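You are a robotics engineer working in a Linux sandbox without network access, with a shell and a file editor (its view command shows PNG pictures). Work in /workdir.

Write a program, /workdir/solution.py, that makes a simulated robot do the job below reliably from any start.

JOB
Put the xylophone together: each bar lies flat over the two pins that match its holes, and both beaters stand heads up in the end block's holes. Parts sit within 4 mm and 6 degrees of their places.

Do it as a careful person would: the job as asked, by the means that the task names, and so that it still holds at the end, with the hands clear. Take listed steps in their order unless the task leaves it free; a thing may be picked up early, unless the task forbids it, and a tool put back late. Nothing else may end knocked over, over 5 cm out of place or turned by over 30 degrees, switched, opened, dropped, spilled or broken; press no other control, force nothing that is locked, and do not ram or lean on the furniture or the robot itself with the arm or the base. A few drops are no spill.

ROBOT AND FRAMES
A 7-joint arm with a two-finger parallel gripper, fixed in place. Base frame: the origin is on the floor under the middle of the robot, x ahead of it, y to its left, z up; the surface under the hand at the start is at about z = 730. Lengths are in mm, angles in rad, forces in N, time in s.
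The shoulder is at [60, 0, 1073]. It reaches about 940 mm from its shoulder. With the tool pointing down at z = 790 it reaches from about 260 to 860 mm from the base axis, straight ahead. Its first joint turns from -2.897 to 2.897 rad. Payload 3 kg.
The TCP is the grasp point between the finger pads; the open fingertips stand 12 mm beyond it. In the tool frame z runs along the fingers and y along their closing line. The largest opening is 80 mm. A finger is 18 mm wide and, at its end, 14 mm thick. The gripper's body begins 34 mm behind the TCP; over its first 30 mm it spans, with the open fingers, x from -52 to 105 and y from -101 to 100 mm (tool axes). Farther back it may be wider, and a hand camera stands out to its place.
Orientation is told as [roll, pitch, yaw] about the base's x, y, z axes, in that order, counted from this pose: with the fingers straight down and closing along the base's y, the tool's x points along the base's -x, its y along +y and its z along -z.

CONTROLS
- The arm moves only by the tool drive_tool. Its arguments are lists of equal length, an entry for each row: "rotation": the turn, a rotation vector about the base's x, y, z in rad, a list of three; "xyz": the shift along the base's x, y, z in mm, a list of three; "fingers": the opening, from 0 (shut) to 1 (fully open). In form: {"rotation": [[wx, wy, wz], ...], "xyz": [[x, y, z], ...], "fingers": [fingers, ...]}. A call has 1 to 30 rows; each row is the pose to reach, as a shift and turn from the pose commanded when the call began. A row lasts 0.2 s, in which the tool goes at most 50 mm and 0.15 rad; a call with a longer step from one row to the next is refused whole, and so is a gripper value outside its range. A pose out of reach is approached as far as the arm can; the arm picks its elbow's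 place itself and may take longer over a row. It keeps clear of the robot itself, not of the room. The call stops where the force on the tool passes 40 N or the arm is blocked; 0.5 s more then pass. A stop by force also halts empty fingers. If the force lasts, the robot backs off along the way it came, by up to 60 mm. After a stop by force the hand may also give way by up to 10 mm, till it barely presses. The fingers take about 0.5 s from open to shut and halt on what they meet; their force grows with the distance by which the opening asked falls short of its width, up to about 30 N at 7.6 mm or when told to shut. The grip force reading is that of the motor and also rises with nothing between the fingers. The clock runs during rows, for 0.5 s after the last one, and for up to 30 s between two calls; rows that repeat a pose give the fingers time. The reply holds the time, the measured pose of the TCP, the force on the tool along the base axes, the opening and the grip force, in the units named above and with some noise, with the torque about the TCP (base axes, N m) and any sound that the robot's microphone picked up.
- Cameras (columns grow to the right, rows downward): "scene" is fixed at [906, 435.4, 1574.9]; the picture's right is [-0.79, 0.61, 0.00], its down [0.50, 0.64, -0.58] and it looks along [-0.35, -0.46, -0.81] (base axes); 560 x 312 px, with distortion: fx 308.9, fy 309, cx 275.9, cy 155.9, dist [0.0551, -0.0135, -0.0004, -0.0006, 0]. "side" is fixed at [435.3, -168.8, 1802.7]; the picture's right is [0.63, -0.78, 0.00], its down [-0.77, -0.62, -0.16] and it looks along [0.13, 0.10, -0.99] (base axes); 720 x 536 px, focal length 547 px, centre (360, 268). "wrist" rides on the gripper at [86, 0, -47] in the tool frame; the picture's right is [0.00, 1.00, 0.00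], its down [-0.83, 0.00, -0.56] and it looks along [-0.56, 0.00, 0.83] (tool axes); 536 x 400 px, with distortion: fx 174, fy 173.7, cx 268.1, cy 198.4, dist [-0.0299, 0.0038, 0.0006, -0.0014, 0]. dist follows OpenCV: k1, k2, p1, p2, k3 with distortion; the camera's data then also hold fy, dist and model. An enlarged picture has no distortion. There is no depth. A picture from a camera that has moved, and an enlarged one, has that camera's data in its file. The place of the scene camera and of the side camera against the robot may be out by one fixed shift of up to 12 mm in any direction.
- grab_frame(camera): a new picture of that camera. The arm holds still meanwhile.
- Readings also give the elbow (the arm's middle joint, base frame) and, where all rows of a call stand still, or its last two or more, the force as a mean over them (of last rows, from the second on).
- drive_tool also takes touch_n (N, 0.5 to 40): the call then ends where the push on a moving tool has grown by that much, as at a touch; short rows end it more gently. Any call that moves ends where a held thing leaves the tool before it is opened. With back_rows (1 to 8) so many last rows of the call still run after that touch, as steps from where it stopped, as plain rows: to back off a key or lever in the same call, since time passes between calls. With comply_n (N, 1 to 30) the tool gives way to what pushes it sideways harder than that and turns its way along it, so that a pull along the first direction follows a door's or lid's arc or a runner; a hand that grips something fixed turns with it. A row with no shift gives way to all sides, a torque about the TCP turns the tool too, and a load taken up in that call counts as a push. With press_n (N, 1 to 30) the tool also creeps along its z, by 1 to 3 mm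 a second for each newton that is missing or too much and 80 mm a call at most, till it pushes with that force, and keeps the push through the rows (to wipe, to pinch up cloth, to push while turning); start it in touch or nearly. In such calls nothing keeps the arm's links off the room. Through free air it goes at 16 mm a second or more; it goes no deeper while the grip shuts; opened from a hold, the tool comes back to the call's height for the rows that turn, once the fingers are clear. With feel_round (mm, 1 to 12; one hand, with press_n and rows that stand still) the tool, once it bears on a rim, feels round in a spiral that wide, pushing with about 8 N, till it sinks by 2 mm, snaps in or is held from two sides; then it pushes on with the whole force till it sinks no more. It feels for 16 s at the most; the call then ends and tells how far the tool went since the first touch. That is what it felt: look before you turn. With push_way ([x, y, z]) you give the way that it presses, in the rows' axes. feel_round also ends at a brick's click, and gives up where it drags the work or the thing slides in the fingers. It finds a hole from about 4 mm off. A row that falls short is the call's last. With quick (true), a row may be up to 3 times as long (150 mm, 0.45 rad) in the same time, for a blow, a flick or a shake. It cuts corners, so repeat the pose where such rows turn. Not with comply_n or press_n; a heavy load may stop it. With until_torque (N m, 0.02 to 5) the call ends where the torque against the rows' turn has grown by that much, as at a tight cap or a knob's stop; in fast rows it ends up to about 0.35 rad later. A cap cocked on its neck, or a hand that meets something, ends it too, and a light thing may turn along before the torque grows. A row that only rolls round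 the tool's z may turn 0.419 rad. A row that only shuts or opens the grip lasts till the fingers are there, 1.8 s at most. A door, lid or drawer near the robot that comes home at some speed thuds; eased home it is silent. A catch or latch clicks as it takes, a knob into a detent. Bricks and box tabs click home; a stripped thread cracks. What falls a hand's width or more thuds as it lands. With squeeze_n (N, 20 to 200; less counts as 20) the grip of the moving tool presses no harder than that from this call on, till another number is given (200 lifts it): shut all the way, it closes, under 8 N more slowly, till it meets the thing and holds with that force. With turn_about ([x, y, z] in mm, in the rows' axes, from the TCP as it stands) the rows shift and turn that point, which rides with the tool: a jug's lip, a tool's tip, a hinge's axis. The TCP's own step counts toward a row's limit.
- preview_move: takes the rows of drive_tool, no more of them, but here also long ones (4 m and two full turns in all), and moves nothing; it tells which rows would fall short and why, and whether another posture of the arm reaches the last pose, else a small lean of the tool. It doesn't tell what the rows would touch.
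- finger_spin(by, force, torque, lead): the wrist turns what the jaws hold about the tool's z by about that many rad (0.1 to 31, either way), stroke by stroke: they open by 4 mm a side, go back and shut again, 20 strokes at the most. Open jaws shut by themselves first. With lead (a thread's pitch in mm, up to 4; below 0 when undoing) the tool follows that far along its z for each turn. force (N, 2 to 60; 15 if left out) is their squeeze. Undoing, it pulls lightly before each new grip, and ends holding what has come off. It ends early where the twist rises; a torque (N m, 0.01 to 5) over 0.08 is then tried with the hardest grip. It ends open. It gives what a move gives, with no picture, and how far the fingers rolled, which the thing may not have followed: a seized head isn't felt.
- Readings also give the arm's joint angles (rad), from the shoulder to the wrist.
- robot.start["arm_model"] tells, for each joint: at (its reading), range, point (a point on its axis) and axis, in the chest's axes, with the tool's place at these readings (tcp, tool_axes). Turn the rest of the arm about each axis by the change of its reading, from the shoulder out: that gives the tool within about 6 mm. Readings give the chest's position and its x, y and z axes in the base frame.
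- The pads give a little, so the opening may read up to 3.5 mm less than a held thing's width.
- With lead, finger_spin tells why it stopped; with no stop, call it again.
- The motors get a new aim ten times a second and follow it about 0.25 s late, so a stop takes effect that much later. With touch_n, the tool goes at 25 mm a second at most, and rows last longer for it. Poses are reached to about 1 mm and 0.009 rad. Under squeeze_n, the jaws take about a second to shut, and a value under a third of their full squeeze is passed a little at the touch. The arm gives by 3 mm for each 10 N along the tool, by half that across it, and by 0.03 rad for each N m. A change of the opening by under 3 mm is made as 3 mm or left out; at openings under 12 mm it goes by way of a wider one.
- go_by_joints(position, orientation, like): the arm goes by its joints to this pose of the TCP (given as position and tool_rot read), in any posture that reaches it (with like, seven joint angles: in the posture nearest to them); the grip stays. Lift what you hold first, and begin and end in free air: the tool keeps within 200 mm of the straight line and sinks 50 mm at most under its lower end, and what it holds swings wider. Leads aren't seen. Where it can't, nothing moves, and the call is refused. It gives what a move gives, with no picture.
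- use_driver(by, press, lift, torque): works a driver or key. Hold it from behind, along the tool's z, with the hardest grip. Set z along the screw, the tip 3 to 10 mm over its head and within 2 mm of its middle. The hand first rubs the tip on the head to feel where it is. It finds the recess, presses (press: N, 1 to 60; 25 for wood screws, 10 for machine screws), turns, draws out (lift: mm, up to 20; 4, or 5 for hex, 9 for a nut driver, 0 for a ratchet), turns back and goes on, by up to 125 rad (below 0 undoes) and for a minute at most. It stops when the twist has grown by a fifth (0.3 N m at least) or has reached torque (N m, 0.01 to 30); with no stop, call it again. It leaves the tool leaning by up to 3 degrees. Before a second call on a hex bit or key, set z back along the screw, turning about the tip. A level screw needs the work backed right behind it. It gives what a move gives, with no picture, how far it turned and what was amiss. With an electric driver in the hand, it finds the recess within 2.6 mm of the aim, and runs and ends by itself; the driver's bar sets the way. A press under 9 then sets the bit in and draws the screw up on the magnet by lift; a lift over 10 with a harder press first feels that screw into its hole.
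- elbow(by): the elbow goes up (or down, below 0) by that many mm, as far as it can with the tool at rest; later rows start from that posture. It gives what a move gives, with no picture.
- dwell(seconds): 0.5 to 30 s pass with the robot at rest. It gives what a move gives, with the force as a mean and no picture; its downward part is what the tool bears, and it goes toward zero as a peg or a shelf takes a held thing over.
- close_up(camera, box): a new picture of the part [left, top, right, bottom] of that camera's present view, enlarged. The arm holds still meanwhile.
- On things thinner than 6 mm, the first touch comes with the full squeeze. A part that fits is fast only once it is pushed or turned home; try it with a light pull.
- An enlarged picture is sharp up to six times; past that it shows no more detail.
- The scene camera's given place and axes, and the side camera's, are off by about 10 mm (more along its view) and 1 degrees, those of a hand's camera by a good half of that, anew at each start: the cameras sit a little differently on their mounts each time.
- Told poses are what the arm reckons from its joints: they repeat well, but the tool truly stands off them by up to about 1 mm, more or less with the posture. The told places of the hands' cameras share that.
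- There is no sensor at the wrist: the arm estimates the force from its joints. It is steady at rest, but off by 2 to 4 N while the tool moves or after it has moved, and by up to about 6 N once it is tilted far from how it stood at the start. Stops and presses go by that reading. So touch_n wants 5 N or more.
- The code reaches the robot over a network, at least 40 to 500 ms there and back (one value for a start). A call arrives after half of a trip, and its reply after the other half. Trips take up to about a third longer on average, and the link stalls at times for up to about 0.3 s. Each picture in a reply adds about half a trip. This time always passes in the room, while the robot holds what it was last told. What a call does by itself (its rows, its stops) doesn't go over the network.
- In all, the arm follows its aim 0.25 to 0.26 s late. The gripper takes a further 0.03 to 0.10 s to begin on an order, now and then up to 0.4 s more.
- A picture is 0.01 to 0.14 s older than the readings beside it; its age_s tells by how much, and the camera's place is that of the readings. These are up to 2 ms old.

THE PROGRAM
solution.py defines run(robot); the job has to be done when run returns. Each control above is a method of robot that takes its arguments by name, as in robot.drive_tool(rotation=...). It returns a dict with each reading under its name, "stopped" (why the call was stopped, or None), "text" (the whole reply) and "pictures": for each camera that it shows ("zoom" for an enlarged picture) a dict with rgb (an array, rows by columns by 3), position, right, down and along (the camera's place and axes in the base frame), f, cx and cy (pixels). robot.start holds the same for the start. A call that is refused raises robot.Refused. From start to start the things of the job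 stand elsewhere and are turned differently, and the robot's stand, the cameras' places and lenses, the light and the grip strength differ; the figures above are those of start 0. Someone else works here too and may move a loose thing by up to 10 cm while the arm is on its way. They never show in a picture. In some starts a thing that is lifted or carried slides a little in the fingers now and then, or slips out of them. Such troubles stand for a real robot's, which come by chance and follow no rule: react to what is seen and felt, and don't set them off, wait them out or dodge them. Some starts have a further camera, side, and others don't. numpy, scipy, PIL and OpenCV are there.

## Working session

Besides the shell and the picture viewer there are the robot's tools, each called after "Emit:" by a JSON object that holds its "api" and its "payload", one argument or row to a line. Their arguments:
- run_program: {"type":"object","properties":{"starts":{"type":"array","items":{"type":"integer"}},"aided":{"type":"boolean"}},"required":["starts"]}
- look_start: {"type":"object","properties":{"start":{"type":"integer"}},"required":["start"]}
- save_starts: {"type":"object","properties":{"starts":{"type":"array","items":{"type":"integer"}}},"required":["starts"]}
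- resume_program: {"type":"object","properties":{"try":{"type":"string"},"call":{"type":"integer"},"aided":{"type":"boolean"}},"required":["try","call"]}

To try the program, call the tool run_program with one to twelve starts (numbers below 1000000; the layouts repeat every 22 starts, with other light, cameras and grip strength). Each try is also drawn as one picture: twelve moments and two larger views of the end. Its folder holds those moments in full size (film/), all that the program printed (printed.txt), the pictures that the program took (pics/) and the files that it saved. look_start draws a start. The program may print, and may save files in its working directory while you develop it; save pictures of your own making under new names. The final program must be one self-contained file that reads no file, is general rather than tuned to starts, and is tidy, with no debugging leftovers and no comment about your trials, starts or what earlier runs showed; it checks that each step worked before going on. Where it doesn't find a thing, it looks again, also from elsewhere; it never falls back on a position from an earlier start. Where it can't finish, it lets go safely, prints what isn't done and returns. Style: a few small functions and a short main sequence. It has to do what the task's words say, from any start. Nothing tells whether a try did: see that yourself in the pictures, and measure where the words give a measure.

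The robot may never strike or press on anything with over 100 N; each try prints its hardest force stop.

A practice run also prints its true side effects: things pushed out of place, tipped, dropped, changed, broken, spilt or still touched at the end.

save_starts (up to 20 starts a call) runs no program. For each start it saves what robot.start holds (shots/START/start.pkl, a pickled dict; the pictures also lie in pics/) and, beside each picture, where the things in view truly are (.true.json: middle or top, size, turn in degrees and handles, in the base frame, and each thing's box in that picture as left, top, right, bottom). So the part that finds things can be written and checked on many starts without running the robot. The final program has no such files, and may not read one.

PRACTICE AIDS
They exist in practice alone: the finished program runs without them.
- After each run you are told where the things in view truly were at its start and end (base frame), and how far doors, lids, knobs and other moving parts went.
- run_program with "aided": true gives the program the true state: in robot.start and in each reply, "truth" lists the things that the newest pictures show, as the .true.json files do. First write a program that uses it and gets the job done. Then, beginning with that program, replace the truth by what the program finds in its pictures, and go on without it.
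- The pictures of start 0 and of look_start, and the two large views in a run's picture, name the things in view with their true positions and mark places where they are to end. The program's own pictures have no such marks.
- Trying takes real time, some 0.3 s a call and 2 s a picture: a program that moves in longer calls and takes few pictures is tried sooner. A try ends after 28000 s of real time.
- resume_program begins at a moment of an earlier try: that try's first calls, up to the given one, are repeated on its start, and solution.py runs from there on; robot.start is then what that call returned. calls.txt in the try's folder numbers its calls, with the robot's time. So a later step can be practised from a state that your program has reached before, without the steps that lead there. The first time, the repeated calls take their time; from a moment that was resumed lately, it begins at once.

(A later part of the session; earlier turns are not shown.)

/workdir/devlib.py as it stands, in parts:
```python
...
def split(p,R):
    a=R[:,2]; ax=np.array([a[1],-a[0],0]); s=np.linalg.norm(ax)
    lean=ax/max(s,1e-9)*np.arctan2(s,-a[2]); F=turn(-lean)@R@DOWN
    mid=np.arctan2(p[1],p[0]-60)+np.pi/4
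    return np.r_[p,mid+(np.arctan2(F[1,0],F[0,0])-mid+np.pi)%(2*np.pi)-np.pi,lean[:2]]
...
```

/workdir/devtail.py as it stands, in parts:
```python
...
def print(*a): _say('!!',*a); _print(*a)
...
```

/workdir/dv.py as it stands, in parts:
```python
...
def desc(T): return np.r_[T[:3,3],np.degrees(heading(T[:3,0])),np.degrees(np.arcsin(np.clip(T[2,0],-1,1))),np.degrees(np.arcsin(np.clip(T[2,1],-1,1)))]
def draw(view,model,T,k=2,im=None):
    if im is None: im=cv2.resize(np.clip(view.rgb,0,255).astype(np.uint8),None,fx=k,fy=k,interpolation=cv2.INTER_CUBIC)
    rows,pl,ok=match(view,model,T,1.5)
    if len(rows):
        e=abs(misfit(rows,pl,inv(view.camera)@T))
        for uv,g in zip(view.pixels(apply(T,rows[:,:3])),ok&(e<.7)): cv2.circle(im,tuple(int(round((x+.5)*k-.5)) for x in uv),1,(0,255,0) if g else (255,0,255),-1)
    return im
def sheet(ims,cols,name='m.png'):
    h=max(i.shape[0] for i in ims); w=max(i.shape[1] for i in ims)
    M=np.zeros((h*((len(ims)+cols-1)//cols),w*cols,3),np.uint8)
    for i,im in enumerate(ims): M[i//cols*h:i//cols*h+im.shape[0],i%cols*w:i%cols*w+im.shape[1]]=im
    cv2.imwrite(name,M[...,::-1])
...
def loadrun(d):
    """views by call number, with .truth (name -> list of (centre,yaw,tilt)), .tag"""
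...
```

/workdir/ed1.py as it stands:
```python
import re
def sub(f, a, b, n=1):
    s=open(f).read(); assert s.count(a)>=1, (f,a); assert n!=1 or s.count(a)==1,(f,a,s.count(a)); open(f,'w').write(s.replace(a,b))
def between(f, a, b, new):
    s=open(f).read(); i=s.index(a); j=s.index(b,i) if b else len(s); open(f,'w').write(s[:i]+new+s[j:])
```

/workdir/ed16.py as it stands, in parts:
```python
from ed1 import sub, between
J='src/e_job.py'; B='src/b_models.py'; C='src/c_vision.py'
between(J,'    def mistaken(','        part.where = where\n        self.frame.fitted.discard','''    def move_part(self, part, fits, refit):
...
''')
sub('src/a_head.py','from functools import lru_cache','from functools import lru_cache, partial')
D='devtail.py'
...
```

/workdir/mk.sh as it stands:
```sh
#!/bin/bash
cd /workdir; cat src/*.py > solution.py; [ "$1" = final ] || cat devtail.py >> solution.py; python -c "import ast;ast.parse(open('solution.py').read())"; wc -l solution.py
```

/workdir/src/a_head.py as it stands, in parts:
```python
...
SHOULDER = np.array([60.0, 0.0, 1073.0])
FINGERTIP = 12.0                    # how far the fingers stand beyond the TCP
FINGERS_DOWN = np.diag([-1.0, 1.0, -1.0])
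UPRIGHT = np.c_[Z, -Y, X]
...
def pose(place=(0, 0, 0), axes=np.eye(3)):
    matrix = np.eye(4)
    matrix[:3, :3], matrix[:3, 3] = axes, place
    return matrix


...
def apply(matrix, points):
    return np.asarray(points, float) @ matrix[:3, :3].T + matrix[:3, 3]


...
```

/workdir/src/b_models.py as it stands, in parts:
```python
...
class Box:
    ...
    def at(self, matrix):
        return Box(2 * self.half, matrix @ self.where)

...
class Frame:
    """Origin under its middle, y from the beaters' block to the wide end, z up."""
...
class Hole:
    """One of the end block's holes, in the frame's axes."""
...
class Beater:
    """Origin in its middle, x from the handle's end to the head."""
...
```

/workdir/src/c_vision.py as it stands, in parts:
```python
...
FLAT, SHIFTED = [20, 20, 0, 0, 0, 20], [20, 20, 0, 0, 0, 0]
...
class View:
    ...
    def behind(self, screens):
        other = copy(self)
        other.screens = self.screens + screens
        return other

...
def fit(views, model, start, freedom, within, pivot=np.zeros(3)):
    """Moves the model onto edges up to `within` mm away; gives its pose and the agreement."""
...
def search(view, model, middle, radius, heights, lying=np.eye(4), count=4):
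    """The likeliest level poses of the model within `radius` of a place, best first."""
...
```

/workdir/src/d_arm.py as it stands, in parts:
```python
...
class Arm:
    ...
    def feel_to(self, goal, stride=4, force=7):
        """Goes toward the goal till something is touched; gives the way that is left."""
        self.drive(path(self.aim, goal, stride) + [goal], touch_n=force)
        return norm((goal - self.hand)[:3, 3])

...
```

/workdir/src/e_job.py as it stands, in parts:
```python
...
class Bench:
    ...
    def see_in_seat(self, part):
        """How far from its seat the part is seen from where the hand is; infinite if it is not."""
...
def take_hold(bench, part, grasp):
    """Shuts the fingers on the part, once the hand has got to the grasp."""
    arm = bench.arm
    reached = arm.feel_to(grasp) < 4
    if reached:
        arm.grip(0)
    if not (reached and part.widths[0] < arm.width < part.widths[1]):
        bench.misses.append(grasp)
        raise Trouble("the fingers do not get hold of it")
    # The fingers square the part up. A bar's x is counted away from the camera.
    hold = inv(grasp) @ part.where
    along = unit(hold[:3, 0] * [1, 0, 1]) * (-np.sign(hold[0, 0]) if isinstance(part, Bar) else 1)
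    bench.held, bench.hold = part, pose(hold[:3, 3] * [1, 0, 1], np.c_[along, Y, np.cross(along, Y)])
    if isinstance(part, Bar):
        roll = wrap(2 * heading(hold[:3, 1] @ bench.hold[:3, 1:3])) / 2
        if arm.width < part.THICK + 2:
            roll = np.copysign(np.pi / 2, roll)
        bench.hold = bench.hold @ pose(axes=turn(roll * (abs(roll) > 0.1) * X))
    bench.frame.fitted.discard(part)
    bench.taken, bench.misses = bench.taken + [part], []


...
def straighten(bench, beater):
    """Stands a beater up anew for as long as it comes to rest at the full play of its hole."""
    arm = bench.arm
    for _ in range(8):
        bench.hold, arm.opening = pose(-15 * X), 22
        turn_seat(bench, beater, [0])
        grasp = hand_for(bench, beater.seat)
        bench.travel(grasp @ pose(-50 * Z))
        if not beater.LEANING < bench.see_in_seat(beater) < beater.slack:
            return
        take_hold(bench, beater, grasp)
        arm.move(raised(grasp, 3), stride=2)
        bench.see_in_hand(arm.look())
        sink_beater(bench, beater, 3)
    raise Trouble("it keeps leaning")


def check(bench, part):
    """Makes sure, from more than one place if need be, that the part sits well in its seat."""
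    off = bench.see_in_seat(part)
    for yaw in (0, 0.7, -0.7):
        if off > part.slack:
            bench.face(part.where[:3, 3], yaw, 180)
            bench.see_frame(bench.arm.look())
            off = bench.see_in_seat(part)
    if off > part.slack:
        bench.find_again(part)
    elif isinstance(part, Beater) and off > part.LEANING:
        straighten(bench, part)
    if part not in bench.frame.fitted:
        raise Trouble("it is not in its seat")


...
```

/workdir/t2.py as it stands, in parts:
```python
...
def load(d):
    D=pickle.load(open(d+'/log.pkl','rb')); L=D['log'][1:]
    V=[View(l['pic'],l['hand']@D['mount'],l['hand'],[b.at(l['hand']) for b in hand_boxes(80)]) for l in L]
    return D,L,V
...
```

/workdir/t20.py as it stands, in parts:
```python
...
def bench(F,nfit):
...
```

```bash
cd /workdir && f=runs/034_start4001/trace.txt; grep -E "MOUNT|FRAME" $f; sed -n "215,258p" $f | cut -c1-190; echo ......; sed -n "362,430p" $f | grep -vE "grip<|wait<|back_off" | cut -c1-170
```

```text
    MOUNT [90.63, 1.28, -54.07] [-0.47626, -0.46575, 1.50944]
    FRAME 627.0 22.1 741.5 0.2 0.0 0.0 [0.9, 0.8, 0.88, 0.88, 0.85, 0.8, 0.79, 0.74]
    see_in_hand red bar 0.99 [625.6 159.3 824.2 0.5 -0.0 -0.0] moved [-0.6 0.3 0.3 -0.0 0.1 0.0] hand 0.6 0.3 9.1 -180.0 -0.1 -0.0
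    see_frame frame 0.87 [627.0 21.7 741.5 0.2 0.0 0.0] moved [0.0 0.3 0.0 -0.2 0.0 0.0] 
146 drive_tool move<seat_bar<fit_part 3 t 360.4 [627.4, 159.2, 824.7] [0.4, -0.2, -0.2] w 24.1 q [1.1, 0.8, -0.9, 2.0, 0.9, 0.8, -0.3]  
147 drive_tool feel_to<seat_bar<fit_part 10 t 363.2 [627.3, 159.4, 807.7] [-0.1, -0.5, 0.1] w 24.1 q [1.1, 0.8, -0.9, 2.0, 0.9, 0.8, -0.3]  
148 drive_tool grip<let_go<seat_bar 3 t 364.7 [627.3, 159.5, 807.7] [-0.1, -0.5, 0.3] w 32.1 q [1.1, 0.8, -0.9, 2.0, 0.9, 0.8, -0.3]  
149 drive_tool move<seat_bar<fit_part 6 t 366.7 [627.1, 159.1, 878.0] [1.1, -0.5, -1.4] w 32.1 q [1.2, 0.7, -1.0, 2.0, 0.8, 0.9, -0.2]  
150 look see_in_seat<check<fit_part 362
    see_in_seat red bar 0.94 [627.4 159.5 788.8 0.1 -0.4 0.7] moved [-0.2 0.1 0.7 -0.0 -0.4 0.7] 
151 drive_tool move<travel<hover_over 17 t 371.6 [743.6, -276.7, 828.7] [0.0, -0.7, -0.1] w 17.2 q [0.0, 1.0, -0.6, 1.3, 0.6, 1.0, -2.3]  
152 look confirm<hover_over<pick_up 317
    CONF beater True 0.90 743.1 -263.5 762.5 -89.7 0.0 0.0
153 drive_tool move<pick_up<fit_part 3 t 373.6 [743.6, -278.2, 787.4] [-1.2, 0.0, 0.1] w 17.2 q [0.0, 1.1, -0.6, 1.3, 0.6, 1.0, -2.3]  
    GRASP -14.4 0.0 1.0 -0.0 0.0 0.0 lean [0.0, 0.0, -1.0] open 17
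154 drive_tool feel_to<take_hold<take_hold 7 t 375.8 [742.8, -278.0, 763.6] [-1.6, -1.1, 1.1] w 17.2 q [0.0, 1.1, -0.6, 1.3, 0.6, 0.9, -2.3]  
155 drive_tool grip<take_hold<take_hold 3 t 377.4 [742.8, -277.9, 763.6] [-1.5, -1.2, 1.1] w 6.7 q [0.0, 1.1, -0.6, 1.3, 0.6, 0.9, -2.3]  
    HOLD -14.4 0.0 1.0 -0.0 0.0 0.0
156 drive_tool move<pick_up<fit_part 6 t 379.3 [743.4, -277.8, 812.9] [-0.9, 0.3, -1.2] w 6.7 q [0.0, 1.0, -0.6, 1.3, 0.6, 1.0, -2.3]  
157 drive_tool move<travel<stand_beater 7 t 381.5 [627.8, -238.3, 835.3] [-0.4, -1.3, -1.1] w 6.7 q [0.3, 0.7, -0.7, 1.9, 0.6, 0.8, -2.4]  
158 drive_tool move<travel<line_up 20 t 387.3 [629.8, -204.1, 912.4] [-0.7, 0.4, -0.6] w 6.7 q [0.2, 0.5, -0.7, 2.0, 1.2, 1.1, -1.3]  
159 drive_tool move<travel<line_up 20 t 392.1 [631.8, -164.5, 911.9] [-0.4, 1.1, 0.0] w 6.7 q [-0.1, 0.6, -0.6, 2.0, 1.6, 1.6, -0.0]  
160 drive_tool move<travel<line_up 10 t 394.9 [632.7, -148.7, 911.3] [-0.2, 0.9, -0.7] w 6.7 q [-0.2, 0.7, -0.5, 2.0, 1.8, 1.8, 0.5]  
161 look line_up<stand_beater<fit_part 816
162 look line_up<stand_beater<fit_part 161
    see_in_hand beater 0.92 [633.3 -148.0 897.0 54.5 89.8 -0.0] moved [0.1 0.1 -0.1 -0.0 0.2 0.0] hand -14.3 0.1 0.9 -0.0 0.2 0.0
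    look hole 1.00 [627.2 22.1 741.5 0.2 0.0 0.0] moved [0.3 0.3 0.0 -0.0 0.0 0.0] 
163 drive_tool move<travel<line_up 4 t 397.3 [637.8, -140.7, 882.6] [0.4, 1.0, -1.5] w 6.7 q [-0.2, 0.7, -0.4, 2.0, 1.8, 1.8, 0.5]  
164 look line_up<stand_beater<fit_part 816
165 look line_up<stand_beater<fit_part 161
    see_in_hand beater 0.83 [637.6 -141.3 868.2 58.8 88.6 0.1] moved [-0.1 0.0 -1.5 -0.0 1.3 0.0] hand -14.4 0.2 -0.6 -0.0 1.5 0.0
    look hole 1.00 [627.4 21.7 741.5 0.2 0.0 0.0] moved [0.1 -0.3 0.0 -0.0 0.0 0.0] 
166 drive_tool move<stand_beater<fit_part 6 t 400.2 [655.7, -134.7, 882.7] [1.0, 1.5, -0.9] w 6.7 q [-0.2, 0.8, -0.4, 1.9, 1.8, 1.8, 0.5]  
167 drive_tool move<sink_beater<stand_beater 3 t 401.5 [655.9, -135.7, 877.4] [0.9, 0.9, 0.1] w 6.7 q [-0.2, 0.8, -0.4, 1.9, 1.8, 1.8, 0.5]  
168 drive_tool feel_to<sink_beater<stand_beater 20 t 403.6 [656.1, -135.9, 874.8] [0.7, 0.9, 0.5] w 6.7 q [-0.2, 0.8, -0.4, 1.9, 1.8, 1.8, 0.5] stopped in row 6: the force on the tool change
169 drive_tool feel_round<sink_beater<stand_beater 2 t 410.6 [656.6, -138.2, 845.1] [-0.1, 0.0, -0.6] w 6.7 q [-0.2, 0.9, -0.4, 1.9, 1.8, 1.8, 0.5] stopped in row 2: it sank and bears again,
170 drive_tool grip<let_go<sink_beater 3 t 412.5 [656.6, -138.2, 845.1] [0.0, 0.0, -1.2] w 21.6 q [-0.2, 0.9, -0.4, 1.9, 1.8, 1.8, 0.5]  
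171 drive_tool back_off<sink_beater<stand_beater 5 t 414.3 [628.1, -179.4, 843.7] [0.2, 0.8, -1.0] w 21.6 q [-0.3, 0.9, -0.4, 1.9, 1.8, 1.9, 0.5]  
172 dwell wait<sink_beater<stand_beater 0 t 418.0 [628.2, -179.3, 843.5] [0.2, 0.7, -1.3] w 21.6 q [-0.3, 0.9, -0.4, 1.9, 1.8, 1.9, 0.5]  
173 look see_in_seat<check<fit_part 363
    see_in_seat beater 0.93 [659.3 -135.7 831.4 -90.9 85.5 -2.5] moved [0.2 0.1 2.9 -0.1 -2.7 -0.0] 
174 drive_tool move<travel<straighten 4 t 420.8 [627.3, -176.4, 845.7] [0.2, 1.4, -1.4] w 21.6 q [-0.3, 0.9, -0.4, 1.9, 1.8, 1.8, 0.5]  
175 look see_in_seat<straighten<check 367
    see_in_seat beater 0.99 [659.2 -136.3 831.4 -86.6 86.1 -2.4] moved [0.2 0.2 2.2 -0.2 -2.1 -0.0] 
    GRASP -15.0 0.0 0.0 0.0 0.0 -0.0 lean [0.57, 0.82, 0.0] open 22
176 drive_tool feel_to<take_hold<take_hold 14 t 425.1 [656.3, -135.6, 845.9] [-0.9, 0.2, -1.9] w 21.6 q [-0.2, 0.9, -0.4, 1.9, 1.8, 1.8, 0.5]  
......
!! beater: the fingers do not get hold of it
251 drive_tool move<travel<hover_over 20 t 565.8 [729.9, 269.9, 962.5] [-0.5, -0.4, -0.8] w 17.0 q [0.8, 0.6, -0.5, 1.6, 0.5, 0.9, 1.7]  
252 drive_tool move<travel<hover_over 7 t 568.0 [742.3, 321.7, 827.7] [-0.7, -0.2, -0.8] w 17.0 q [0.7, 1.0, -0.4, 1.2, 0.4, 1.0, 1.8]  
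253 look confirm<hover_over<pick_up 318
    CONF beater True 0.99 742.3 307.2 762.6 90.2 0.0 0.0
254 drive_tool move<pick_up<fit_part 3 t 570.1 [741.8, 321.2, 787.6] [-0.4, -0.2, -0.9] w 17.0 q [0.7, 1.1, -0.4, 1.2, 0.5, 0.9, 1.8]  
    GRASP -14.4 0.0 1.0 0.0 0.0 0.0 lean [0.0, 0.0, -1.0] open 17
255 drive_tool feel_to<take_hold<take_hold 8 t 572.6 [741.8, 321.2, 763.7] [-0.6, 0.0, -0.2] w 17.0 q [0.7, 1.1, -0.4, 1.2, 0.5, 0.9, 1.8]  
    HOLD -14.4 0.0 1.0 0.0 0.0 0.0
257 drive_tool move<pick_up<fit_part 6 t 576.1 [742.0, 321.3, 813.7] [-0.7, -0.7, -1.0] w 6.7 q [0.7, 1.0, -0.4, 1.2, 0.4, 1.0, 1.8]  
258 drive_tool move<travel<stand_beater 13 t 579.5 [627.0, 21.8, 834.9] [0.4, 0.1, -0.6] w 6.7 q [0.6, 0.5, -0.5, 2.1, 0.5, 0.6, 1.3]  
259 drive_tool move<travel<line_up 20 t 585.4 [582.3, -131.6, 932.9] [0.8, 1.5, -1.5] w 6.7 q [-0.1, 0.5, -0.6, 2.2, 1.6, 1.6, 0.5]  
260 drive_tool move<travel<line_up 4 t 587.1 [576.8, -149.6, 910.7] [0.4, 0.4, -2.1] w 6.7 q [-0.2, 0.6, -0.5, 2.2, 1.7, 1.8, 0.5]  
261 look line_up<stand_beater<fit_part 818
262 look line_up<stand_beater<fit_part 161
    see_in_hand beater 0.93 [577.5 -148.7 896.8 31.8 89.5 -0.2] moved [0.5 0.1 0.2 -0.0 0.2 0.0] hand -13.9 0.1 1.2 -0.0 0.2 0.0
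    look hole 1.00 [624.8 17.8 741.5 0.2 0.0 0.0] moved [-2.6 -4.0 0.0 -0.0 0.0 0.0] 
263 drive_tool move<travel<line_up 4 t 589.5 [574.1, -153.2, 910.8] [0.7, 0.7, -1.7] w 6.7 q [-0.2, 0.6, -0.5, 2.2, 1.7, 1.8, 0.4]  
264 look line_up<stand_beater<fit_part 816
265 look line_up<stand_beater<fit_part 161
    see_in_hand beater 0.90 [574.9 -152.3 897.0 -78.0 89.9 -0.1] moved [0.0 -0.0 0.0 -0.0 -0.0 -0.0] hand -13.8 0.1 1.2 -0.0 0.2 0.0
    look hole 1.00 [624.7 17.4 741.5 0.2 0.0 0.0] moved [-0.1 -0.4 0.0 -0.0 0.0 0.0] 
266 drive_tool move<travel<line_up 4 t 591.9 [579.4, -145.4, 882.3] [1.1, 1.1, -2.1] w 6.7 q [-0.2, 0.7, -0.5, 2.1, 1.7, 1.8, 0.4]  
267 look line_up<stand_beater<fit_part 816
268 look line_up<stand_beater<fit_part 161
    see_in_hand beater 0.97 [580.2 -144.4 868.4 -82.6 89.9 -0.1] moved [-0.0 -0.0 0.0 0.0 0.0 -0.0] hand -13.9 0.1 1.2 -0.0 0.2 0.0
    look hole 1.00 [624.7 17.8 741.5 0.2 0.0 0.0] moved [0.0 0.4 0.0 -0.0 0.0 0.0] 
269 drive_tool move<stand_beater<fit_part 6 t 594.8 [596.5, -140.1, 882.8] [0.4, 1.1, -1.7] w 6.7 q [-0.2, 0.7, -0.5, 2.1, 1.7, 1.8, 0.4]  
270 drive_tool move<sink_beater<stand_beater 3 t 596.1 [596.2, -140.1, 876.4] [-0.4, 1.1, -1.4] w 6.7 q [-0.2, 0.7, -0.5, 2.1, 1.7, 1.8, 0.4]  
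271 drive_tool feel_to<sink_beater<stand_beater 20 t 600.9 [597.0, -140.1, 852.6] [0.3, 1.1, -0.8] w 6.7 q [-0.2, 0.8, -0.4, 2.1, 1.7, 1.8, 0.4]  
272 drive_tool feel_to<sink_beater<stand_beater 11 t 603.6 [596.8, -140.2, 845.2] [0.2, 2.2, -0.7] w 6.7 q [-0.2, 0.8, -0.4, 2.0, 1.7, 1.8, 0.4] stopped in row 10: the fo
276 look see_in_seat<check<fit_part 367
    see_in_seat beater 0.99 [599.4 -141.4 831.5 -68.0 86.7 -2.7] moved [0.0 -0.1 0.8 0.1 -0.8 0.0] 
277 drive_tool move<travel<straighten 4 t 613.7 [568.0, -180.8, 845.8] [0.4, -0.2, -1.2] w 21.6 q [-0.3, 0.8, -0.5, 2.0, 1.7, 1.9, 0.4]  
278 look see_in_seat<straighten<check 369
    see_in_seat beater 0.99 [599.3 -142.2 831.5 -60.4 86.9 -2.8] moved [0.0 0.0 0.2 -0.0 -0.3 -0.0] 
    GRASP -15.0 0.0 -0.0 0.0 0.0 -0.0 lean [0.57, 0.82, 0.0] open 22
279 drive_tool feel_to<take_hold<take_hold 14 t 617.9 [596.9, -139.1, 845.9] [-0.2, 0.5, -1.5] w 21.6 q [-0.2, 0.8, -0.4, 2.0, 1.7, 1.8, 0.4]  
    HOLD -15.0 0.0 -0.0 0.0 0.0 0.0
281 drive_tool move<straighten<check 3 t 620.9 [596.8, -139.2, 848.7] [0.1, 0.9, -2.2] w 6.5 q [-0.2, 0.8, -0.4, 2.1, 1.7, 1.8, 0.4]  
282 look straighten<check<fit_part 161
    see_in_hand beater 0.79 [595.4 -141.4 834.1 47.7 89.9 -0.0] moved [0.4 0.2 -2.6 0.0 0.1 -0.0] hand -14.6 0.2 -2.6 0.0 0.1 -0.0
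283 drive_tool move<sink_beater<straighten 2 t 622.5 [597.9, -138.0, 848.3] [-0.5, -0.4, -2.8] w 6.5 q [-0.2, 0.8, -0.4, 2.1, 1.7, 1.8, 0.4]  
284 drive_tool feel_to<sink_beater<straighten 7 t 624.3 [598.3, -137.0, 845.8] [-0.1, 0.9, -0.7] w 6.5 q [-0.2, 0.8, -0.4, 2.0, 1.7, 1.8, 0.4] stopped in row 5: the force
288 drive_tool move<travel<straighten 4 t 633.5 [569.1, -180.4, 845.5] [-0.6, 0.9, -1.0] w 21.6 q [-0.3, 0.8, -0.5, 2.0, 1.7, 1.9, 0.4]  
289 look see_in_seat<straighten<check 365
    see_in_seat beater 0.96 [600.5 -138.4 831.5 -5.0 87.6 -2.1] moved [0.0 -0.1 0.6 0.2 -0.6 0.0] 
290 look see_in_seat<check<fit_part 398
    see_in_seat beater 0.85 [652.3 -141.7 831.8 -137.3 83.8 1.3] moved [0.0 1.1 2.4 -1.0 -1.9 -0.0] 
291 drive_tool move<travel<straighten 13 t 638.8 [635.7, -186.6, 845.3] [0.3, 1.6, -0.7] w 21.6 q [-0.3, 1.0, -0.4, 1.6, 1.6, 2.0, 0.5]  
292 look see_in_seat<straighten<check 363
    see_in_seat beater 0.98 [649.7 -143.1 831.2 -130.1 86.1 0.4] moved [0.1 -0.0 -0.4 0.2 0.2 -0.0] 
    GRASP -15.0 -0.0 -0.0 0.0 0.0 -15.0 lean [0.34, 0.94, 0.0] open 22
293 drive_tool feel_to<take_hold<take_hold 14 t 643.1 [653.7, -139.0, 845.7] [1.1, 0.9, -0.2] w 21.6 q [-0.3, 1.0, -0.4, 1.7, 1.6, 1.9, 0.5]  
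    HOLD -15.0 -0.0 -0.0 0.0 0.0 0.0
295 drive_tool move<straighten<check 3 t 646.0 [653.5, -139.2, 848.8] [1.0, 0.9, -0.6] w 7.8 q [-0.3, 1.0, -0.4, 1.7, 1.6, 1.9, 0.5]  
296 look straighten<check<fit_part 161
```

```bash
cd /workdir && cat > t40.py <<'E'
from dv import *
ims=[]
for d in sys.argv[1:]:
    V,tags,m,F=loadrun('runs/'+d); fr=Frame()
    ks=[k for k,t in tags.items() if t.startswith('see_in_seat<straighten')]
    be=[]
    for h in Frame.HOLES:
        b=Beater(); b.seat=pose(h+(Beater.LENGTH/2-28)*Z,UPRIGHT); be.append(b)
    W=F
    for k in ks:
        v=V[k]; near=min(be,key=lambda b:norm((apply(v.hand,50*Z)-(F@b.seat)[:3,3])))
        fr.fitted=set(BARL+[near]); W2,s=fit([v],fr,W,FLAT,4)
        Hh=Hole(np.r_[near.seat[:2,3],37.7]); W3,s3=fit([v.behind([bx.at(W2@near.seat) for bx in near.boxes[:1]])],Hh,W2,SHIFTED,2.5)
        print(d,k,round(s,2),desc(W2)[:4],'hole',apply(W2,Hh.centre)[:2],round(s3,2),apply(W3,Hh.centre)[:2]); 
        if s>0.5: W=W2
        if len(ims)<4 and k in ks[::4]: ims.append(draw(v,fr,W2,1.2))
sheet(ims,2)
E
python t40.py 034_start4001 034_start4009 034_start4003 034_start4006 034_start4008
```

```text
034_start4001 175 0.0 [627.06  22.29 741.5    0.27] hole [ 655.81 -134.57] 0.0 [ 655.81 -134.57]
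034_start4001 186 0.0 [627.28  22.55 741.5    0.3 ] hole [ 656.11 -134.3 ] 0.0 [ 656.11 -134.3 ]
034_start4001 197 0.0 [626.86  21.41 741.5    0.04] hole [ 654.97 -135.57] 0.0 [ 654.97 -135.57]
034_start4001 205 0.0 [626.38  19.43 741.5   -0.31] hole [ 653.52 -137.73] 0.0 [ 653.52 -137.73]
034_start4001 213 0.0 [626.37  17.99 741.5   -0.44] hole [ 653.15 -139.23] 0.0 [ 653.15 -139.23]
034_start4001 221 0.0 [626.17  18.1  741.5   -0.39] hole [ 653.12 -139.09] 0.0 [ 653.12 -139.09]
034_start4001 229 0.0 [625.93  18.04 741.5   -0.38] hole [ 652.88 -139.15] 0.0 [ 652.88 -139.15]
034_start4001 237 0.0 [625.97  17.83 741.5   -0.38] hole [ 652.93 -139.35] 0.0 [ 652.93 -139.35]
034_start4001 245 0.0 [626.39  18.   741.5   -0.5 ] hole [ 653.01 -139.24] 0.0 [ 653.01 -139.24]
034_start4001 278 0.67 [627.17  17.47 741.5   -0.53] hole [ 597.73 -139.27] 0.0 [ 597.73 -139.27]
034_start4001 289 0.66 [626.91  17.54 741.5   -0.43] hole [ 597.73 -139.25] 0.0 [ 597.73 -139.25]
034_start4001 292 0.58 [625.87  17.45 741.5   -0.49] hole [ 652.51 -139.78] 0.0 [ 652.51 -139.78]
034_start4001 303 0.6 [626.08  17.78 741.5   -0.38] hole [ 653.04 -139.4 ] 0.0 [ 653.04 -139.4 ]
034_start4001 314 0.0 [626.12  16.9  741.5   -0.44] hole [ 652.9  -140.31] 0.0 [ 652.9  -140.31]
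034_start4001 325 0.0 [625.88  17.14 741.5   -0.43] hole [ 652.69 -140.07] 0.0 [ 652.69 -140.07]
034_start4001 340 0.64 [625.89  17.73 741.5   -0.4 ] hole [ 652.79 -139.46] 0.0 [ 652.79 -139.46]
034_start4009 175 0.0 [ 677.19 -130.16  740.9    -0.24] hole [ 704.53 -287.28] 0.0 [ 704.53 -287.28]
034_start4009 186 0.0 [ 676.8  -130.18  740.9    -0.34] hole [ 703.87 -287.35] 0.0 [ 703.87 -287.35]
034_start4003 175 0.0 [ 627.74 -179.44  740.9    -0.1 ] hole [ 655.47 -336.49] 0.0 [ 655.47 -336.49]
034_start4003 186 0.0 [ 627.13 -179.57  740.9    -0.01] hole [ 655.1  -336.58] 0.0 [ 655.1  -336.58]
034_start4006 199 0.0 [677.11  19.72 741.3   -0.07] hole [ 704.91 -137.31] 0.0 [ 704.91 -137.31]
034_start4006 210 0.0 [677.41  19.88 741.3   -0.18] hole [ 704.9  -137.21] 0.0 [ 704.9  -137.21]
034_start4006 248 0.65 [677.86  19.72 741.3   -0.41] hole [ 648.75 -137.08] 0.0 [ 648.75 -137.08]
034_start4008 216 0.71 [677.44 -80.49 741.2   -0.24] hole [ 648.78 -237.37] 0.0 [ 648.78 -237.37]
034_start4008 227 0.72 [676.79 -80.25 741.2   -0.08] hole [ 648.56 -237.21] 0.0 [ 648.56 -237.21]
```

View /workdir/m.png

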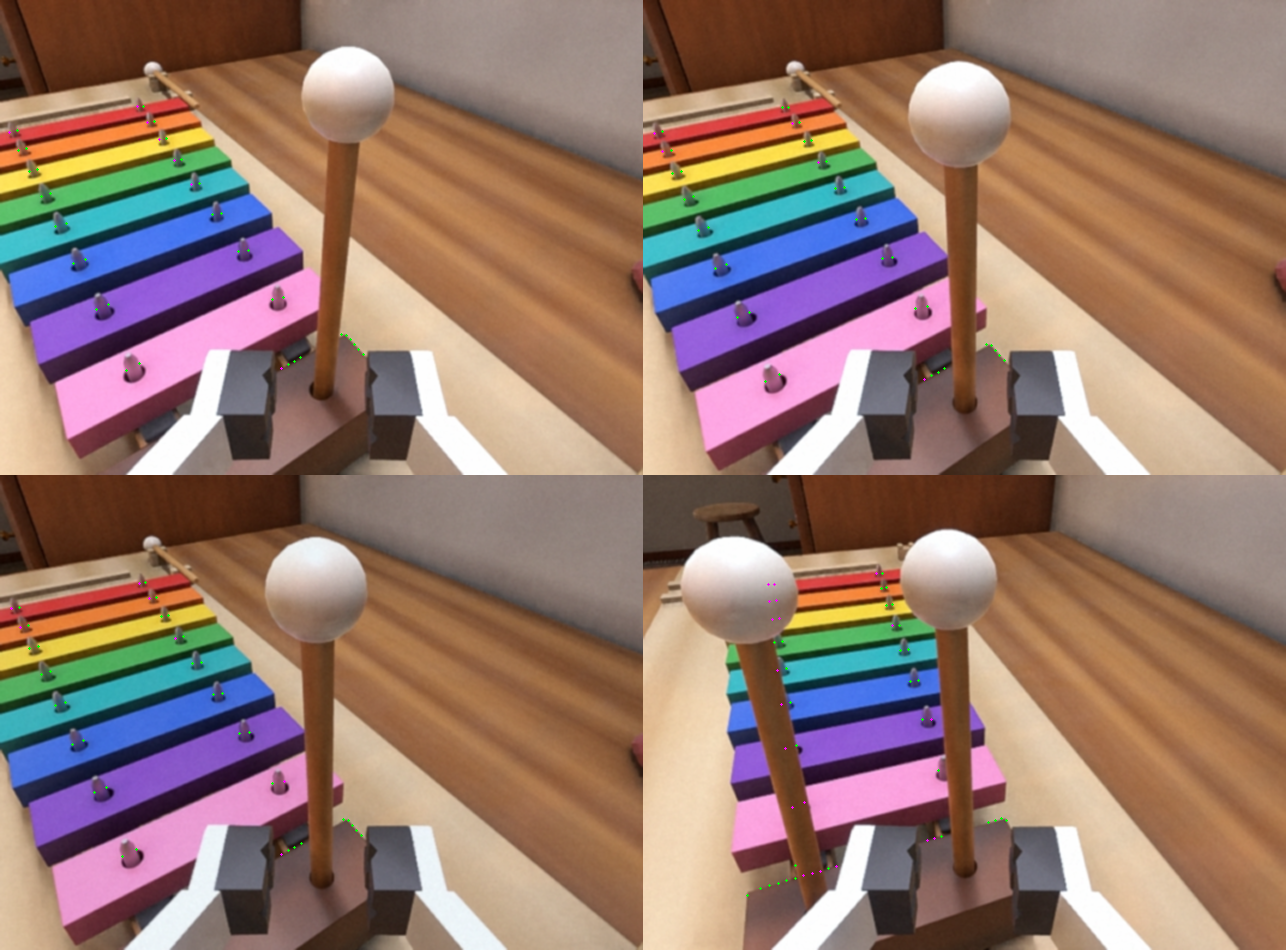

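```bash
cd /workdir && cat > t41.py <<'E'
import glob,re,numpy as np
np.set_printoptions(precision=1,suppress=True)
for d in sorted(glob.glob('runs/02[2-9]*')+glob.glob('runs/03*')):
    try: L=open(d+'/trace.txt').read().split('\n')
    except: continue
    for i,l in enumerate(L):
        if 'look see_in_seat<straighten' in l and 'GRASP' in L[i+2]:
            b=np.array(re.search(r'\[(.*?)\]',L[i+1])[1].split(),float); lean=np.array(eval(re.search(r'lean (\[.*?\])',L[i+2])[1]))
            h=np.array(eval(re.search(r'(\[.*?\])',L[i+3])[1])); o=b[:2]-h[:2]; z=o@lean[:2]; y=o@[-lean[1],lean[0]]
            w=re.search(r' w (\S+)',L[i+4]); res=''
            for j in range(i+5,i+22):
                if j<len(L) and 'see_in_hand' in L[j]: 
                    s=L[j].split()[2]
                    if not res or s>res[:4]: res=s+' '+L[j].split('hand ')[-1]
                elif res and 'see_in_hand' not in L[j]: break
                if '!!' in L[j]: break
            nxt=next((k for k in range(i+5,len(L)) if 'see_in_seat beater' in L[k]),None)
            b2=np.array(re.search(r'\[(.*?)\]',L[nxt])[1].split(),float); o=b2[:2]-h[:2]
            print(d[5:].ljust(14),f'before z {z:5.1f} y {y:5.1f} w',w and w[1],'| in hand',res.ljust(36),f'| after z {o@lean[:2]:5.1f} y {o@[-lean[1],lean[0]]:5.1f}')
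E
python t41.py
```

```text
022_start10    before z   1.7 y   4.5 w 6.4 | in hand 0.68 -14.4 -0.2 0.8 0.2 1.4 -0.0     | after z   1.3 y   2.0
022_start10    before z  -4.1 y   1.7 w 6.7 | in hand 0.80 -15.4 0.1 -1.3 -0.0 -4.3 -0.0   | after z  -1.3 y   0.8
023_start14    before z  -3.6 y   0.3 w 7.8 | in hand 0.72 -15.8 -0.5 -5.2 0.7 -1.1 0.0    | after z   1.9 y  -0.9
023_start14    before z  -5.0 y   1.4 w 7.1 | in hand 0.73 -13.9 -0.2 -4.5 0.3 -0.8 0.0    | after z  -0.4 y   0.9
023_start16    before z  -1.9 y  -3.3 w 6.7 | in hand 0.89 -15.4 0.3 0.7 -0.3 -3.0 -0.0    | after z  -1.3 y  -0.4
023_start16    before z   3.3 y  -2.7 w 6.7 | in hand 0.67 -15.6 0.2 1.9 -0.4 2.3 0.0      | after z  -0.0 y  -4.2
023_start21    before z  -1.4 y  -2.9 w 6.5 | in hand 0.67 -14.3 -0.2 -2.4 -0.0 -0.3 -0.0  | after z  -0.5 y  -0.2
025_start16    before z   2.7 y  -1.9 w 6.8 | in hand 0.90 -14.1 0.4 4.8 -0.2 0.1 0.0      | after z  -1.7 y  -0.1
025_start16    before z  -1.3 y  -3.6 w 6.8 | in hand 0.73 -13.7 0.2 -1.4 -0.0 -1.1 -0.0   | after z  -1.5 y  -1.0
026_start119   before z   6.8 y   0.2 w 6.6 | in hand 0.74 -14.9 -0.1 4.7 -0.0 1.5 0.0     | after z   2.8 y  -0.7
026_start37    before z   0.3 y  -3.2 w 6.6 | in hand 0.75 -13.9 -0.1 -0.2 0.0 -0.5 0.0    | after z  -0.9 y   3.7
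026_start37    before z  -1.3 y   4.0 w 6.6 | in hand 0.74 -14.4 -0.2 -0.4 0.1 -1.3 0.0    | after z   1.2 y   1.1
026_start39    before z  -0.7 y  -3.3 w 6.5 | in hand 0.79 -14.6 0.1 0.3 -0.0 -2.8 -0.0    | after z  -2.1 y   1.1
026_start50    before z   3.7 y   3.6 w 6.3 | in hand 0.75 -15.0 -0.2 5.0 0.5 0.1 -0.0     | after z  -1.2 y  -1.0
027_start4     before z   5.8 y  -0.4 w 7.0 | in hand 0.72 -12.9 -0.1 3.7 0.0 4.5 -0.0     | after z   0.0 y  -0.2
027_start4     before z   0.4 y  -4.4 w 7.0 | in hand 0.73 -14.7 0.0 -2.4 -0.2 0.3 0.0     | after z   2.3 y   0.1
032_start1007  before z   1.8 y   4.0 w 6.4 | in hand 0.71 -15.5 -0.0 1.8 0.1 0.7 -0.0     | after z   0.7 y   0.5
032_start1007  before z   0.3 y  -4.5 w 6.5 | in hand 0.76 -15.8 -0.1 0.4 0.1 -1.8 0.0     | after z   1.3 y  -0.6
032_start2034  before z  -1.7 y   0.0 w 7.5 | in hand 0.76 -14.2 -0.1 -1.5 0.3 -4.8 0.0    | after z   2.9 y  -0.6
032_start50    before z  -3.4 y   2.0 w 7.3 | in hand 0.90 -14.6 -0.4 -1.5 0.7 -3.2 0.0    | after z   0.3 y  -0.4
033_start3108  before z   4.8 y  -2.5 w 6.8 | in hand 0.84 -15.1 -0.0 5.6 0.0 -1.4 0.0     | after z  -1.5 y  -0.4
033_start3115  before z   0.9 y  -3.2 w 6.8 | in hand 0.82 -14.4 0.3 1.4 -0.1 -0.1 -0.0    | after z   2.7 y  -2.4
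033_start3115  before z   2.5 y  -2.8 w 6.5 | in hand 0.73 -14.8 0.3 2.7 -0.2 0.8 0.0      | after z   0.8 y   0.1
034_start4001  before z   1.1 y  -2.8 w 6.5 | in hand 0.77 -14.3 0.0 -2.5 0.0 0.2 -0.0     | after z  -3.0 y   1.7
034_start4001  before z  -3.5 y   0.6 w 7.1 | in hand 0.76 -14.3 0.0 -3.7 0.0 -0.6 0.0     | after z  -5.9 y   0.4
034_start4001  before z  -6.1 y   0.2 w 0.0 | in hand                                      | after z  -8.5 y   0.1
034_start4001  before z  -6.3 y   1.1 w 0.0 | in hand                                      | after z  -9.4 y   0.4
034_start4001  before z -10.0 y   0.2 w 0.0 | in hand                                      | after z  -9.7 y   0.3
034_start4001  before z -10.6 y   0.3 w 0.0 | in hand                                      | after z -10.1 y   0.2
034_start4001  before z -10.2 y   0.5 w 0.0 | in hand                                      | after z  -9.9 y   0.6
034_start4001  before z  -9.8 y   0.8 w 0.0 | in hand                                      | after z  -9.4 y   0.8
034_start4001  before z -10.5 y   0.6 w 0.0 | in hand                                      | after z -37.8 y  43.0
034_start4001  before z  -1.2 y  -3.7 w 6.5 | in hand 0.79 -14.6 0.2 -2.6 0.0 0.1 -0.0     | after z   2.6 y  -2.6
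034_start4001  before z  -5.2 y   2.4 w 7.8 | in hand 0.75 -14.6 -0.0 -5.0 0.1 -1.6 0.0    | after z  -4.6 y   2.3
034_start4001  before z  -4.7 y   1.3 w 7.8 | in hand 0.81 -14.3 0.1 -4.7 0.0 -1.4 0.0     | after z  -5.5 y   1.2
034_start4001  before z  -5.5 y   1.6 w 7.6 | in hand 0.79 -14.1 0.2 -4.4 0.0 -1.1 0.0     | after z   0.4 y  -1.8
034_start4003  before z   4.5 y   4.4 w 6.7 | in hand 0.83 -14.8 0.4 3.4 -0.3 -1.3 -0.0    | after z   2.7 y   0.4
034_start4004  before z   3.4 y  -3.0 w 6.7 | in hand 0.66 -15.1 -0.1 0.3 0.1 2.2 -0.0     | after z   1.1 y   0.7
034_start4005  before z   4.2 y  -0.2 w 6.7 | in hand 0.77 -15.3 -0.1 4.2 -0.0 2.9 0.0     | after z   0.5 y  -0.7
034_start4006  before z  -0.1 y  -3.9 w 6.7 | in hand 0.85 -15.3 0.1 2.3 -0.0 -2.2 -0.0    | after z   2.7 y   0.1
034_start4008  before z   0.4 y   3.7 w 6.6 | in hand 0.75 -14.8 0.0 1.6 0.0 1.1 -0.0      | after z  -2.9 y   2.2
034_start4009  before z  -3.0 y   0.4 w 7.4 | in hand 0.86 -15.1 0.4 -1.7 0.0 -4.3 0.0     | after z   0.3 y  -0.0
034_start4011  before z   5.0 y  -0.9 w 6.7 | in hand 0.79 -15.0 0.2 5.9 -0.1 0.7 0.0      | after z  -0.1 y  -0.4
```

```bash
cd /workdir && grep -A9 '^205 ' runs/034_start4009/trace.txt | cut -c1-200; python - <<'E'
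import pickle,numpy as np
s,L=pickle.load(open('runs/034_start4009/log.pkl','rb'))
for i in (191,192,193,206,207):
    n,k,r=L[i-1]; print(i,np.round(k['xyz'][-1],1),r['position'],r['tool_rot'],r['joint angles'],r['elbow']); print('   ',r['text'].split('\n')[0][:250])
print([j['range'] for j in s['arm_model']['joints']] if 'joints' in s['arm_model'] else s['arm_model'].keys())
E
cat > t42.py <<'E'
# how far short do take_hold approaches end?
import glob,re,pickle,numpy as np
R=[]
for d in sorted(glob.glob('runs/026*')+glob.glob('runs/03[2-9]*')):
    try: s,L=pickle.load(open(d+'/log.pkl','rb'))
    except: continue
    tr=open(d+'/trace.txt').read()
    for m in re.finditer(r'^(\d+) drive_tool feel_to<take_hold',tr,re.M):
        i=int(m[1]); n,k,r=L[i-1]; p=next(q for _,_,q in L[i-2::-1] if 'position' in q)
        e=np.array(r['position'])-p['position']-k['xyz'][-1]
        R.append((round(np.linalg.norm(e),1),d[5:],i,r['position'],e.round(1).tolist(),bool(r['stopped'])))
for r in sorted(R,reverse=True)[:14]: print(r)
print(len(R),np.median([r[0] for r in R]))
E
python t42.py
```

```text
205 drive_tool move<travel<pick_up 8 t 481.3 [792.1, -421.8, 827.3] [1.0, 0.4, 1.0] w 17.3 q [-0.4, 1.2, -0.3, 0.9, 0.7, 0.8, -2.4]  
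206 drive_tool move<pick_up<fit_part 3 t 482.5 [783.0, -421.4, 784.7] [0.8, -0.4, 2.0] w 17.3 q [-0.4, 1.2, -0.3, 0.9, 0.7, 0.7, -2.5]  
    GRASP -6.4 0.0 1.0 0.0 -0.0 22.9 lean [0.39, -0.01, -0.92] open 17
207 drive_tool feel_to<take_hold<take_hold 7 t 484.5 [793.2, -421.9, 765.1] [0.5, -0.4, 1.8] w 17.3 q [-0.4, 1.4, -0.3, 0.8, 0.7, 0.7, -2.4]  
208 drive_tool grip<take_hold<take_hold 3 t 485.9 [792.5, -422.0, 764.6] [1.5, -0.5, 2.9] w 6.5 q [-0.4, 1.4, -0.3, 0.8, 0.7, 0.7, -2.4]  
    HOLD -6.4 0.0 1.0 0.0 -0.0 0.0
209 drive_tool move<pick_up<fit_part 6 t 487.7 [791.7, -421.7, 811.3] [1.6, 0.5, 1.0] w 6.5 q [-0.4, 1.2, -0.3, 0.9, 0.7, 0.8, -2.4]  
210 drive_tool move<travel<stand_beater 11 t 490.5 [676.0, -390.9, 834.0] [1.2, 0.9, 2.2] w 6.5 q [-0.2, 0.9, -0.5, 1.4, 0.5, 0.9, -2.4]  
211 drive_tool move<travel<line_up 20 t 496.2 [666.7, -359.4, 926.3] [0.6, 0.5, 2.2] w 6.5 q [-0.3, 0.8, -0.5, 1.4, 0.9, 1.4, -1.3]  
212 drive_tool move<travel<line_up 20 t 500.8 [656.3, -321.8, 926.1] [1.5, 1.3, 0.5] w 6.5 q [-0.5, 0.9, -0.4, 1.3, 1.4, 1.8, 0.2]  
191 [ -8.1   7.7 -43.6] [783.1, -414.2, 784.7] [-0.361, -0.005, 1.569] [-0.367, 1.251, -0.328, 0.929, 0.703, 0.754, -2.459] [353.9, -141.0, 1098.0]
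    time: 421.1
192 [  8.5  -0.  -22.5] [793.4, -414.8, 766.7] [-0.365, 0.005, 1.567] [-0.387, 1.36, -0.328, 0.775, 0.679, 0.775, -2.409] [350.9, -147.0, 1062.9]
    time: 423.4
193 [0. 0. 0.] [793.4, -414.9, 766.7] [-0.366, 0.003, 1.567] [-0.387, 1.36, -0.328, 0.777, 0.679, 0.775, -2.409] [350.9, -147.0, 1062.9]
    time: 424.6
206 [ -9.3   0.2 -42.8] [783.0, -421.4, 784.7] [-0.4, 0.009, 1.557] [-0.393, 1.243, -0.279, 0.949, 0.686, 0.691, -2.473] [350.8, -145.0, 1100.1]
    time: 482.5
207 [  9.3  -0.3 -22.1] [793.2, -421.9, 765.1] [-0.403, 0.011, 1.559] [-0.414, 1.354, -0.278, 0.791, 0.663, 0.723, -2.428] [349.0, -151.1, 1063.0]
    time: 484.5
dict_keys(['at', 'range', 'point', 'axis', 'slides', 'tcp', 'tool_axes'])
(np.float64(4.9), '034_start4009', 192, [793.4, -414.8, 766.7], [1.8, -0.6, 4.5], False)
(np.float64(2.7), '034_start4009', 207, [793.2, -421.9, 765.1], [0.9, -0.2, 2.5], False)
(np.float64(1.5), '034_start4008', 93, [533.3, -375.3, 765.1], [1.4, -0.2, 0.2], False)
(np.float64(1.4), '032_start2034', 119, [726.7, 316.5, 764.7], [0.1, 1.3, -0.4], False)
(np.float64(1.3), '034_start4004', 146, [792.1, 219.4, 762.8], [-0.6, -1.1, -0.4], False)
(np.float64(1.3), '032_start50', 125, [779.9, 319.1, 763.5], [-0.2, 1.0, 0.8], False)
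(np.float64(1.3), '032_start1007', 404, [531.8, -326.0, 765.9], [-0.0, -0.2, 1.3], False)
(np.float64(1.3), '026_start40', 170, [792.5, 319.4, 763.5], [-0.1, -1.0, 0.8], False)
(np.float64(1.3), '026_start39', 92, [598.7, -325.0, 764.7], [1.3, -0.1, -0.2], False)
(np.float64(1.2), '034_start4005', 170, [741.6, -331.2, 762.4], [0.4, 0.2, -1.2], False)
(np.float64(1.2), '034_start4004', 183, [793.6, -378.4, 763.3], [0.5, 1.0, 0.4], False)
(np.float64(1.2), '034_start4001', 198, [655.7, -134.3, 845.6], [-0.1, 1.1, -0.3], False)
(np.float64(1.2), '032_start1007', 535, [531.2, -326.1, 765.4], [-0.1, -0.5, 1.0], False)
(np.float64(1.2), '026_start73', 43, [315.3, 691.8, 765.0], [-0.8, 1.0, 0.1], False)
370 0.6
```

```bash
cd /workdir && cat > e1.py <<'E'
from ed1 import *
f='src/e_job.py'
sub(f,'''    reached = arm.feel_to(grasp) < 4
''','''    reached = arm.feel_to(grasp) < 6
''')
sub(f,'''    hold = inv(grasp) @ part.where
''','''    hold = inv(arm.hand) @ part.where
''')
sub(f,'''        bench.hold, arm.opening = pose(-15 * X), 22
''','''        bench.hold, arm.opening = pose(-15 * X + PAD_MIDDLE * Z), 22
''')
sub(f,'''    off = bench.see_in_seat(part)
    for yaw in (0, 0.7, -0.7):
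''','''    # A failed grasp may have nudged the frame, which is then measured anew from above.
    off = np.inf if bench.misses else bench.see_in_seat(part)
    for yaw in (0, 0.7, -0.7):
''')
sub('src/a_head.py','''FINGERTIP = 12.0                    # how far the fingers stand beyond the TCP
''','''FINGERTIP, PAD_MIDDLE = 12.0, 3.0   # how far they stand beyond the TCP
''')
E
python e1.py && ./mk.sh; cat mkexp.sh; ls exp; cat exp/drop.py
```

```text
1490 solution.py
#!/bin/bash
cd /workdir; cat src/*.py devtail.py exp/common.py exp/$1.py > solution.py; python -c "import ast;ast.parse(open('solution.py').read())"
common.py
drop.py
e1.py
e2.py
e3.py
e4.py
e5.py
noside.py
topple.py
untwist.py

_drive=Arm.drive; _RNG=[None]; _PLAN={}; P_DROP=dict(bar=.8,beater=.7)
def _drop_drive(self,poses,**o):
    f=sys._getframe(1); names=[]; bench=None
    while f:
        names.append(f.f_code.co_name); bench=bench or f.f_locals.get('bench'); f=f.f_back
    if _RNG[0] is None: _RNG[0]=np.random.default_rng(int(abs(self.robot.start['position'][0]*10))+SEED)
    rng=_RNG[0]
    if bench and bench.held and 'move' in names and 'recover' not in names:
        p=bench.held
        if p not in _PLAN: _PLAN[p]=rng.choice(['pick_up','travel','travel','travel']+['line_up']*isinstance(p,Beater)) if rng.random()<P_DROP['bar' if isinstance(p,Bar) else 'beater'] else None
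        if _PLAN[p] in names:
            _PLAN[p]=None
            k=int(rng.integers(1,len(poses)+1)); first=max(k-4,0)
            if first: _drive(self,poses[:first])
            rows=poses[first:k+1]; n=len(rows)
            self.state=self.robot.drive_tool(xyz=[(r-self.aim)[:3,3].tolist() for r in rows],rotation=[turn_between(self.aim,r).tolist() for r in rows],fingers=[0.]*max(n-2,0)+[.45]*min(n,2))
            self.aim=self.hand; _drive(self,[self.aim]*3)
            self.state=dict(self.state,stopped=f'INJECTED drop at {self.hand[:3,3].round()}'); return False
    return _drive(self,poses,**o)
Arm.drive=_drop_drive; SEED=3
```

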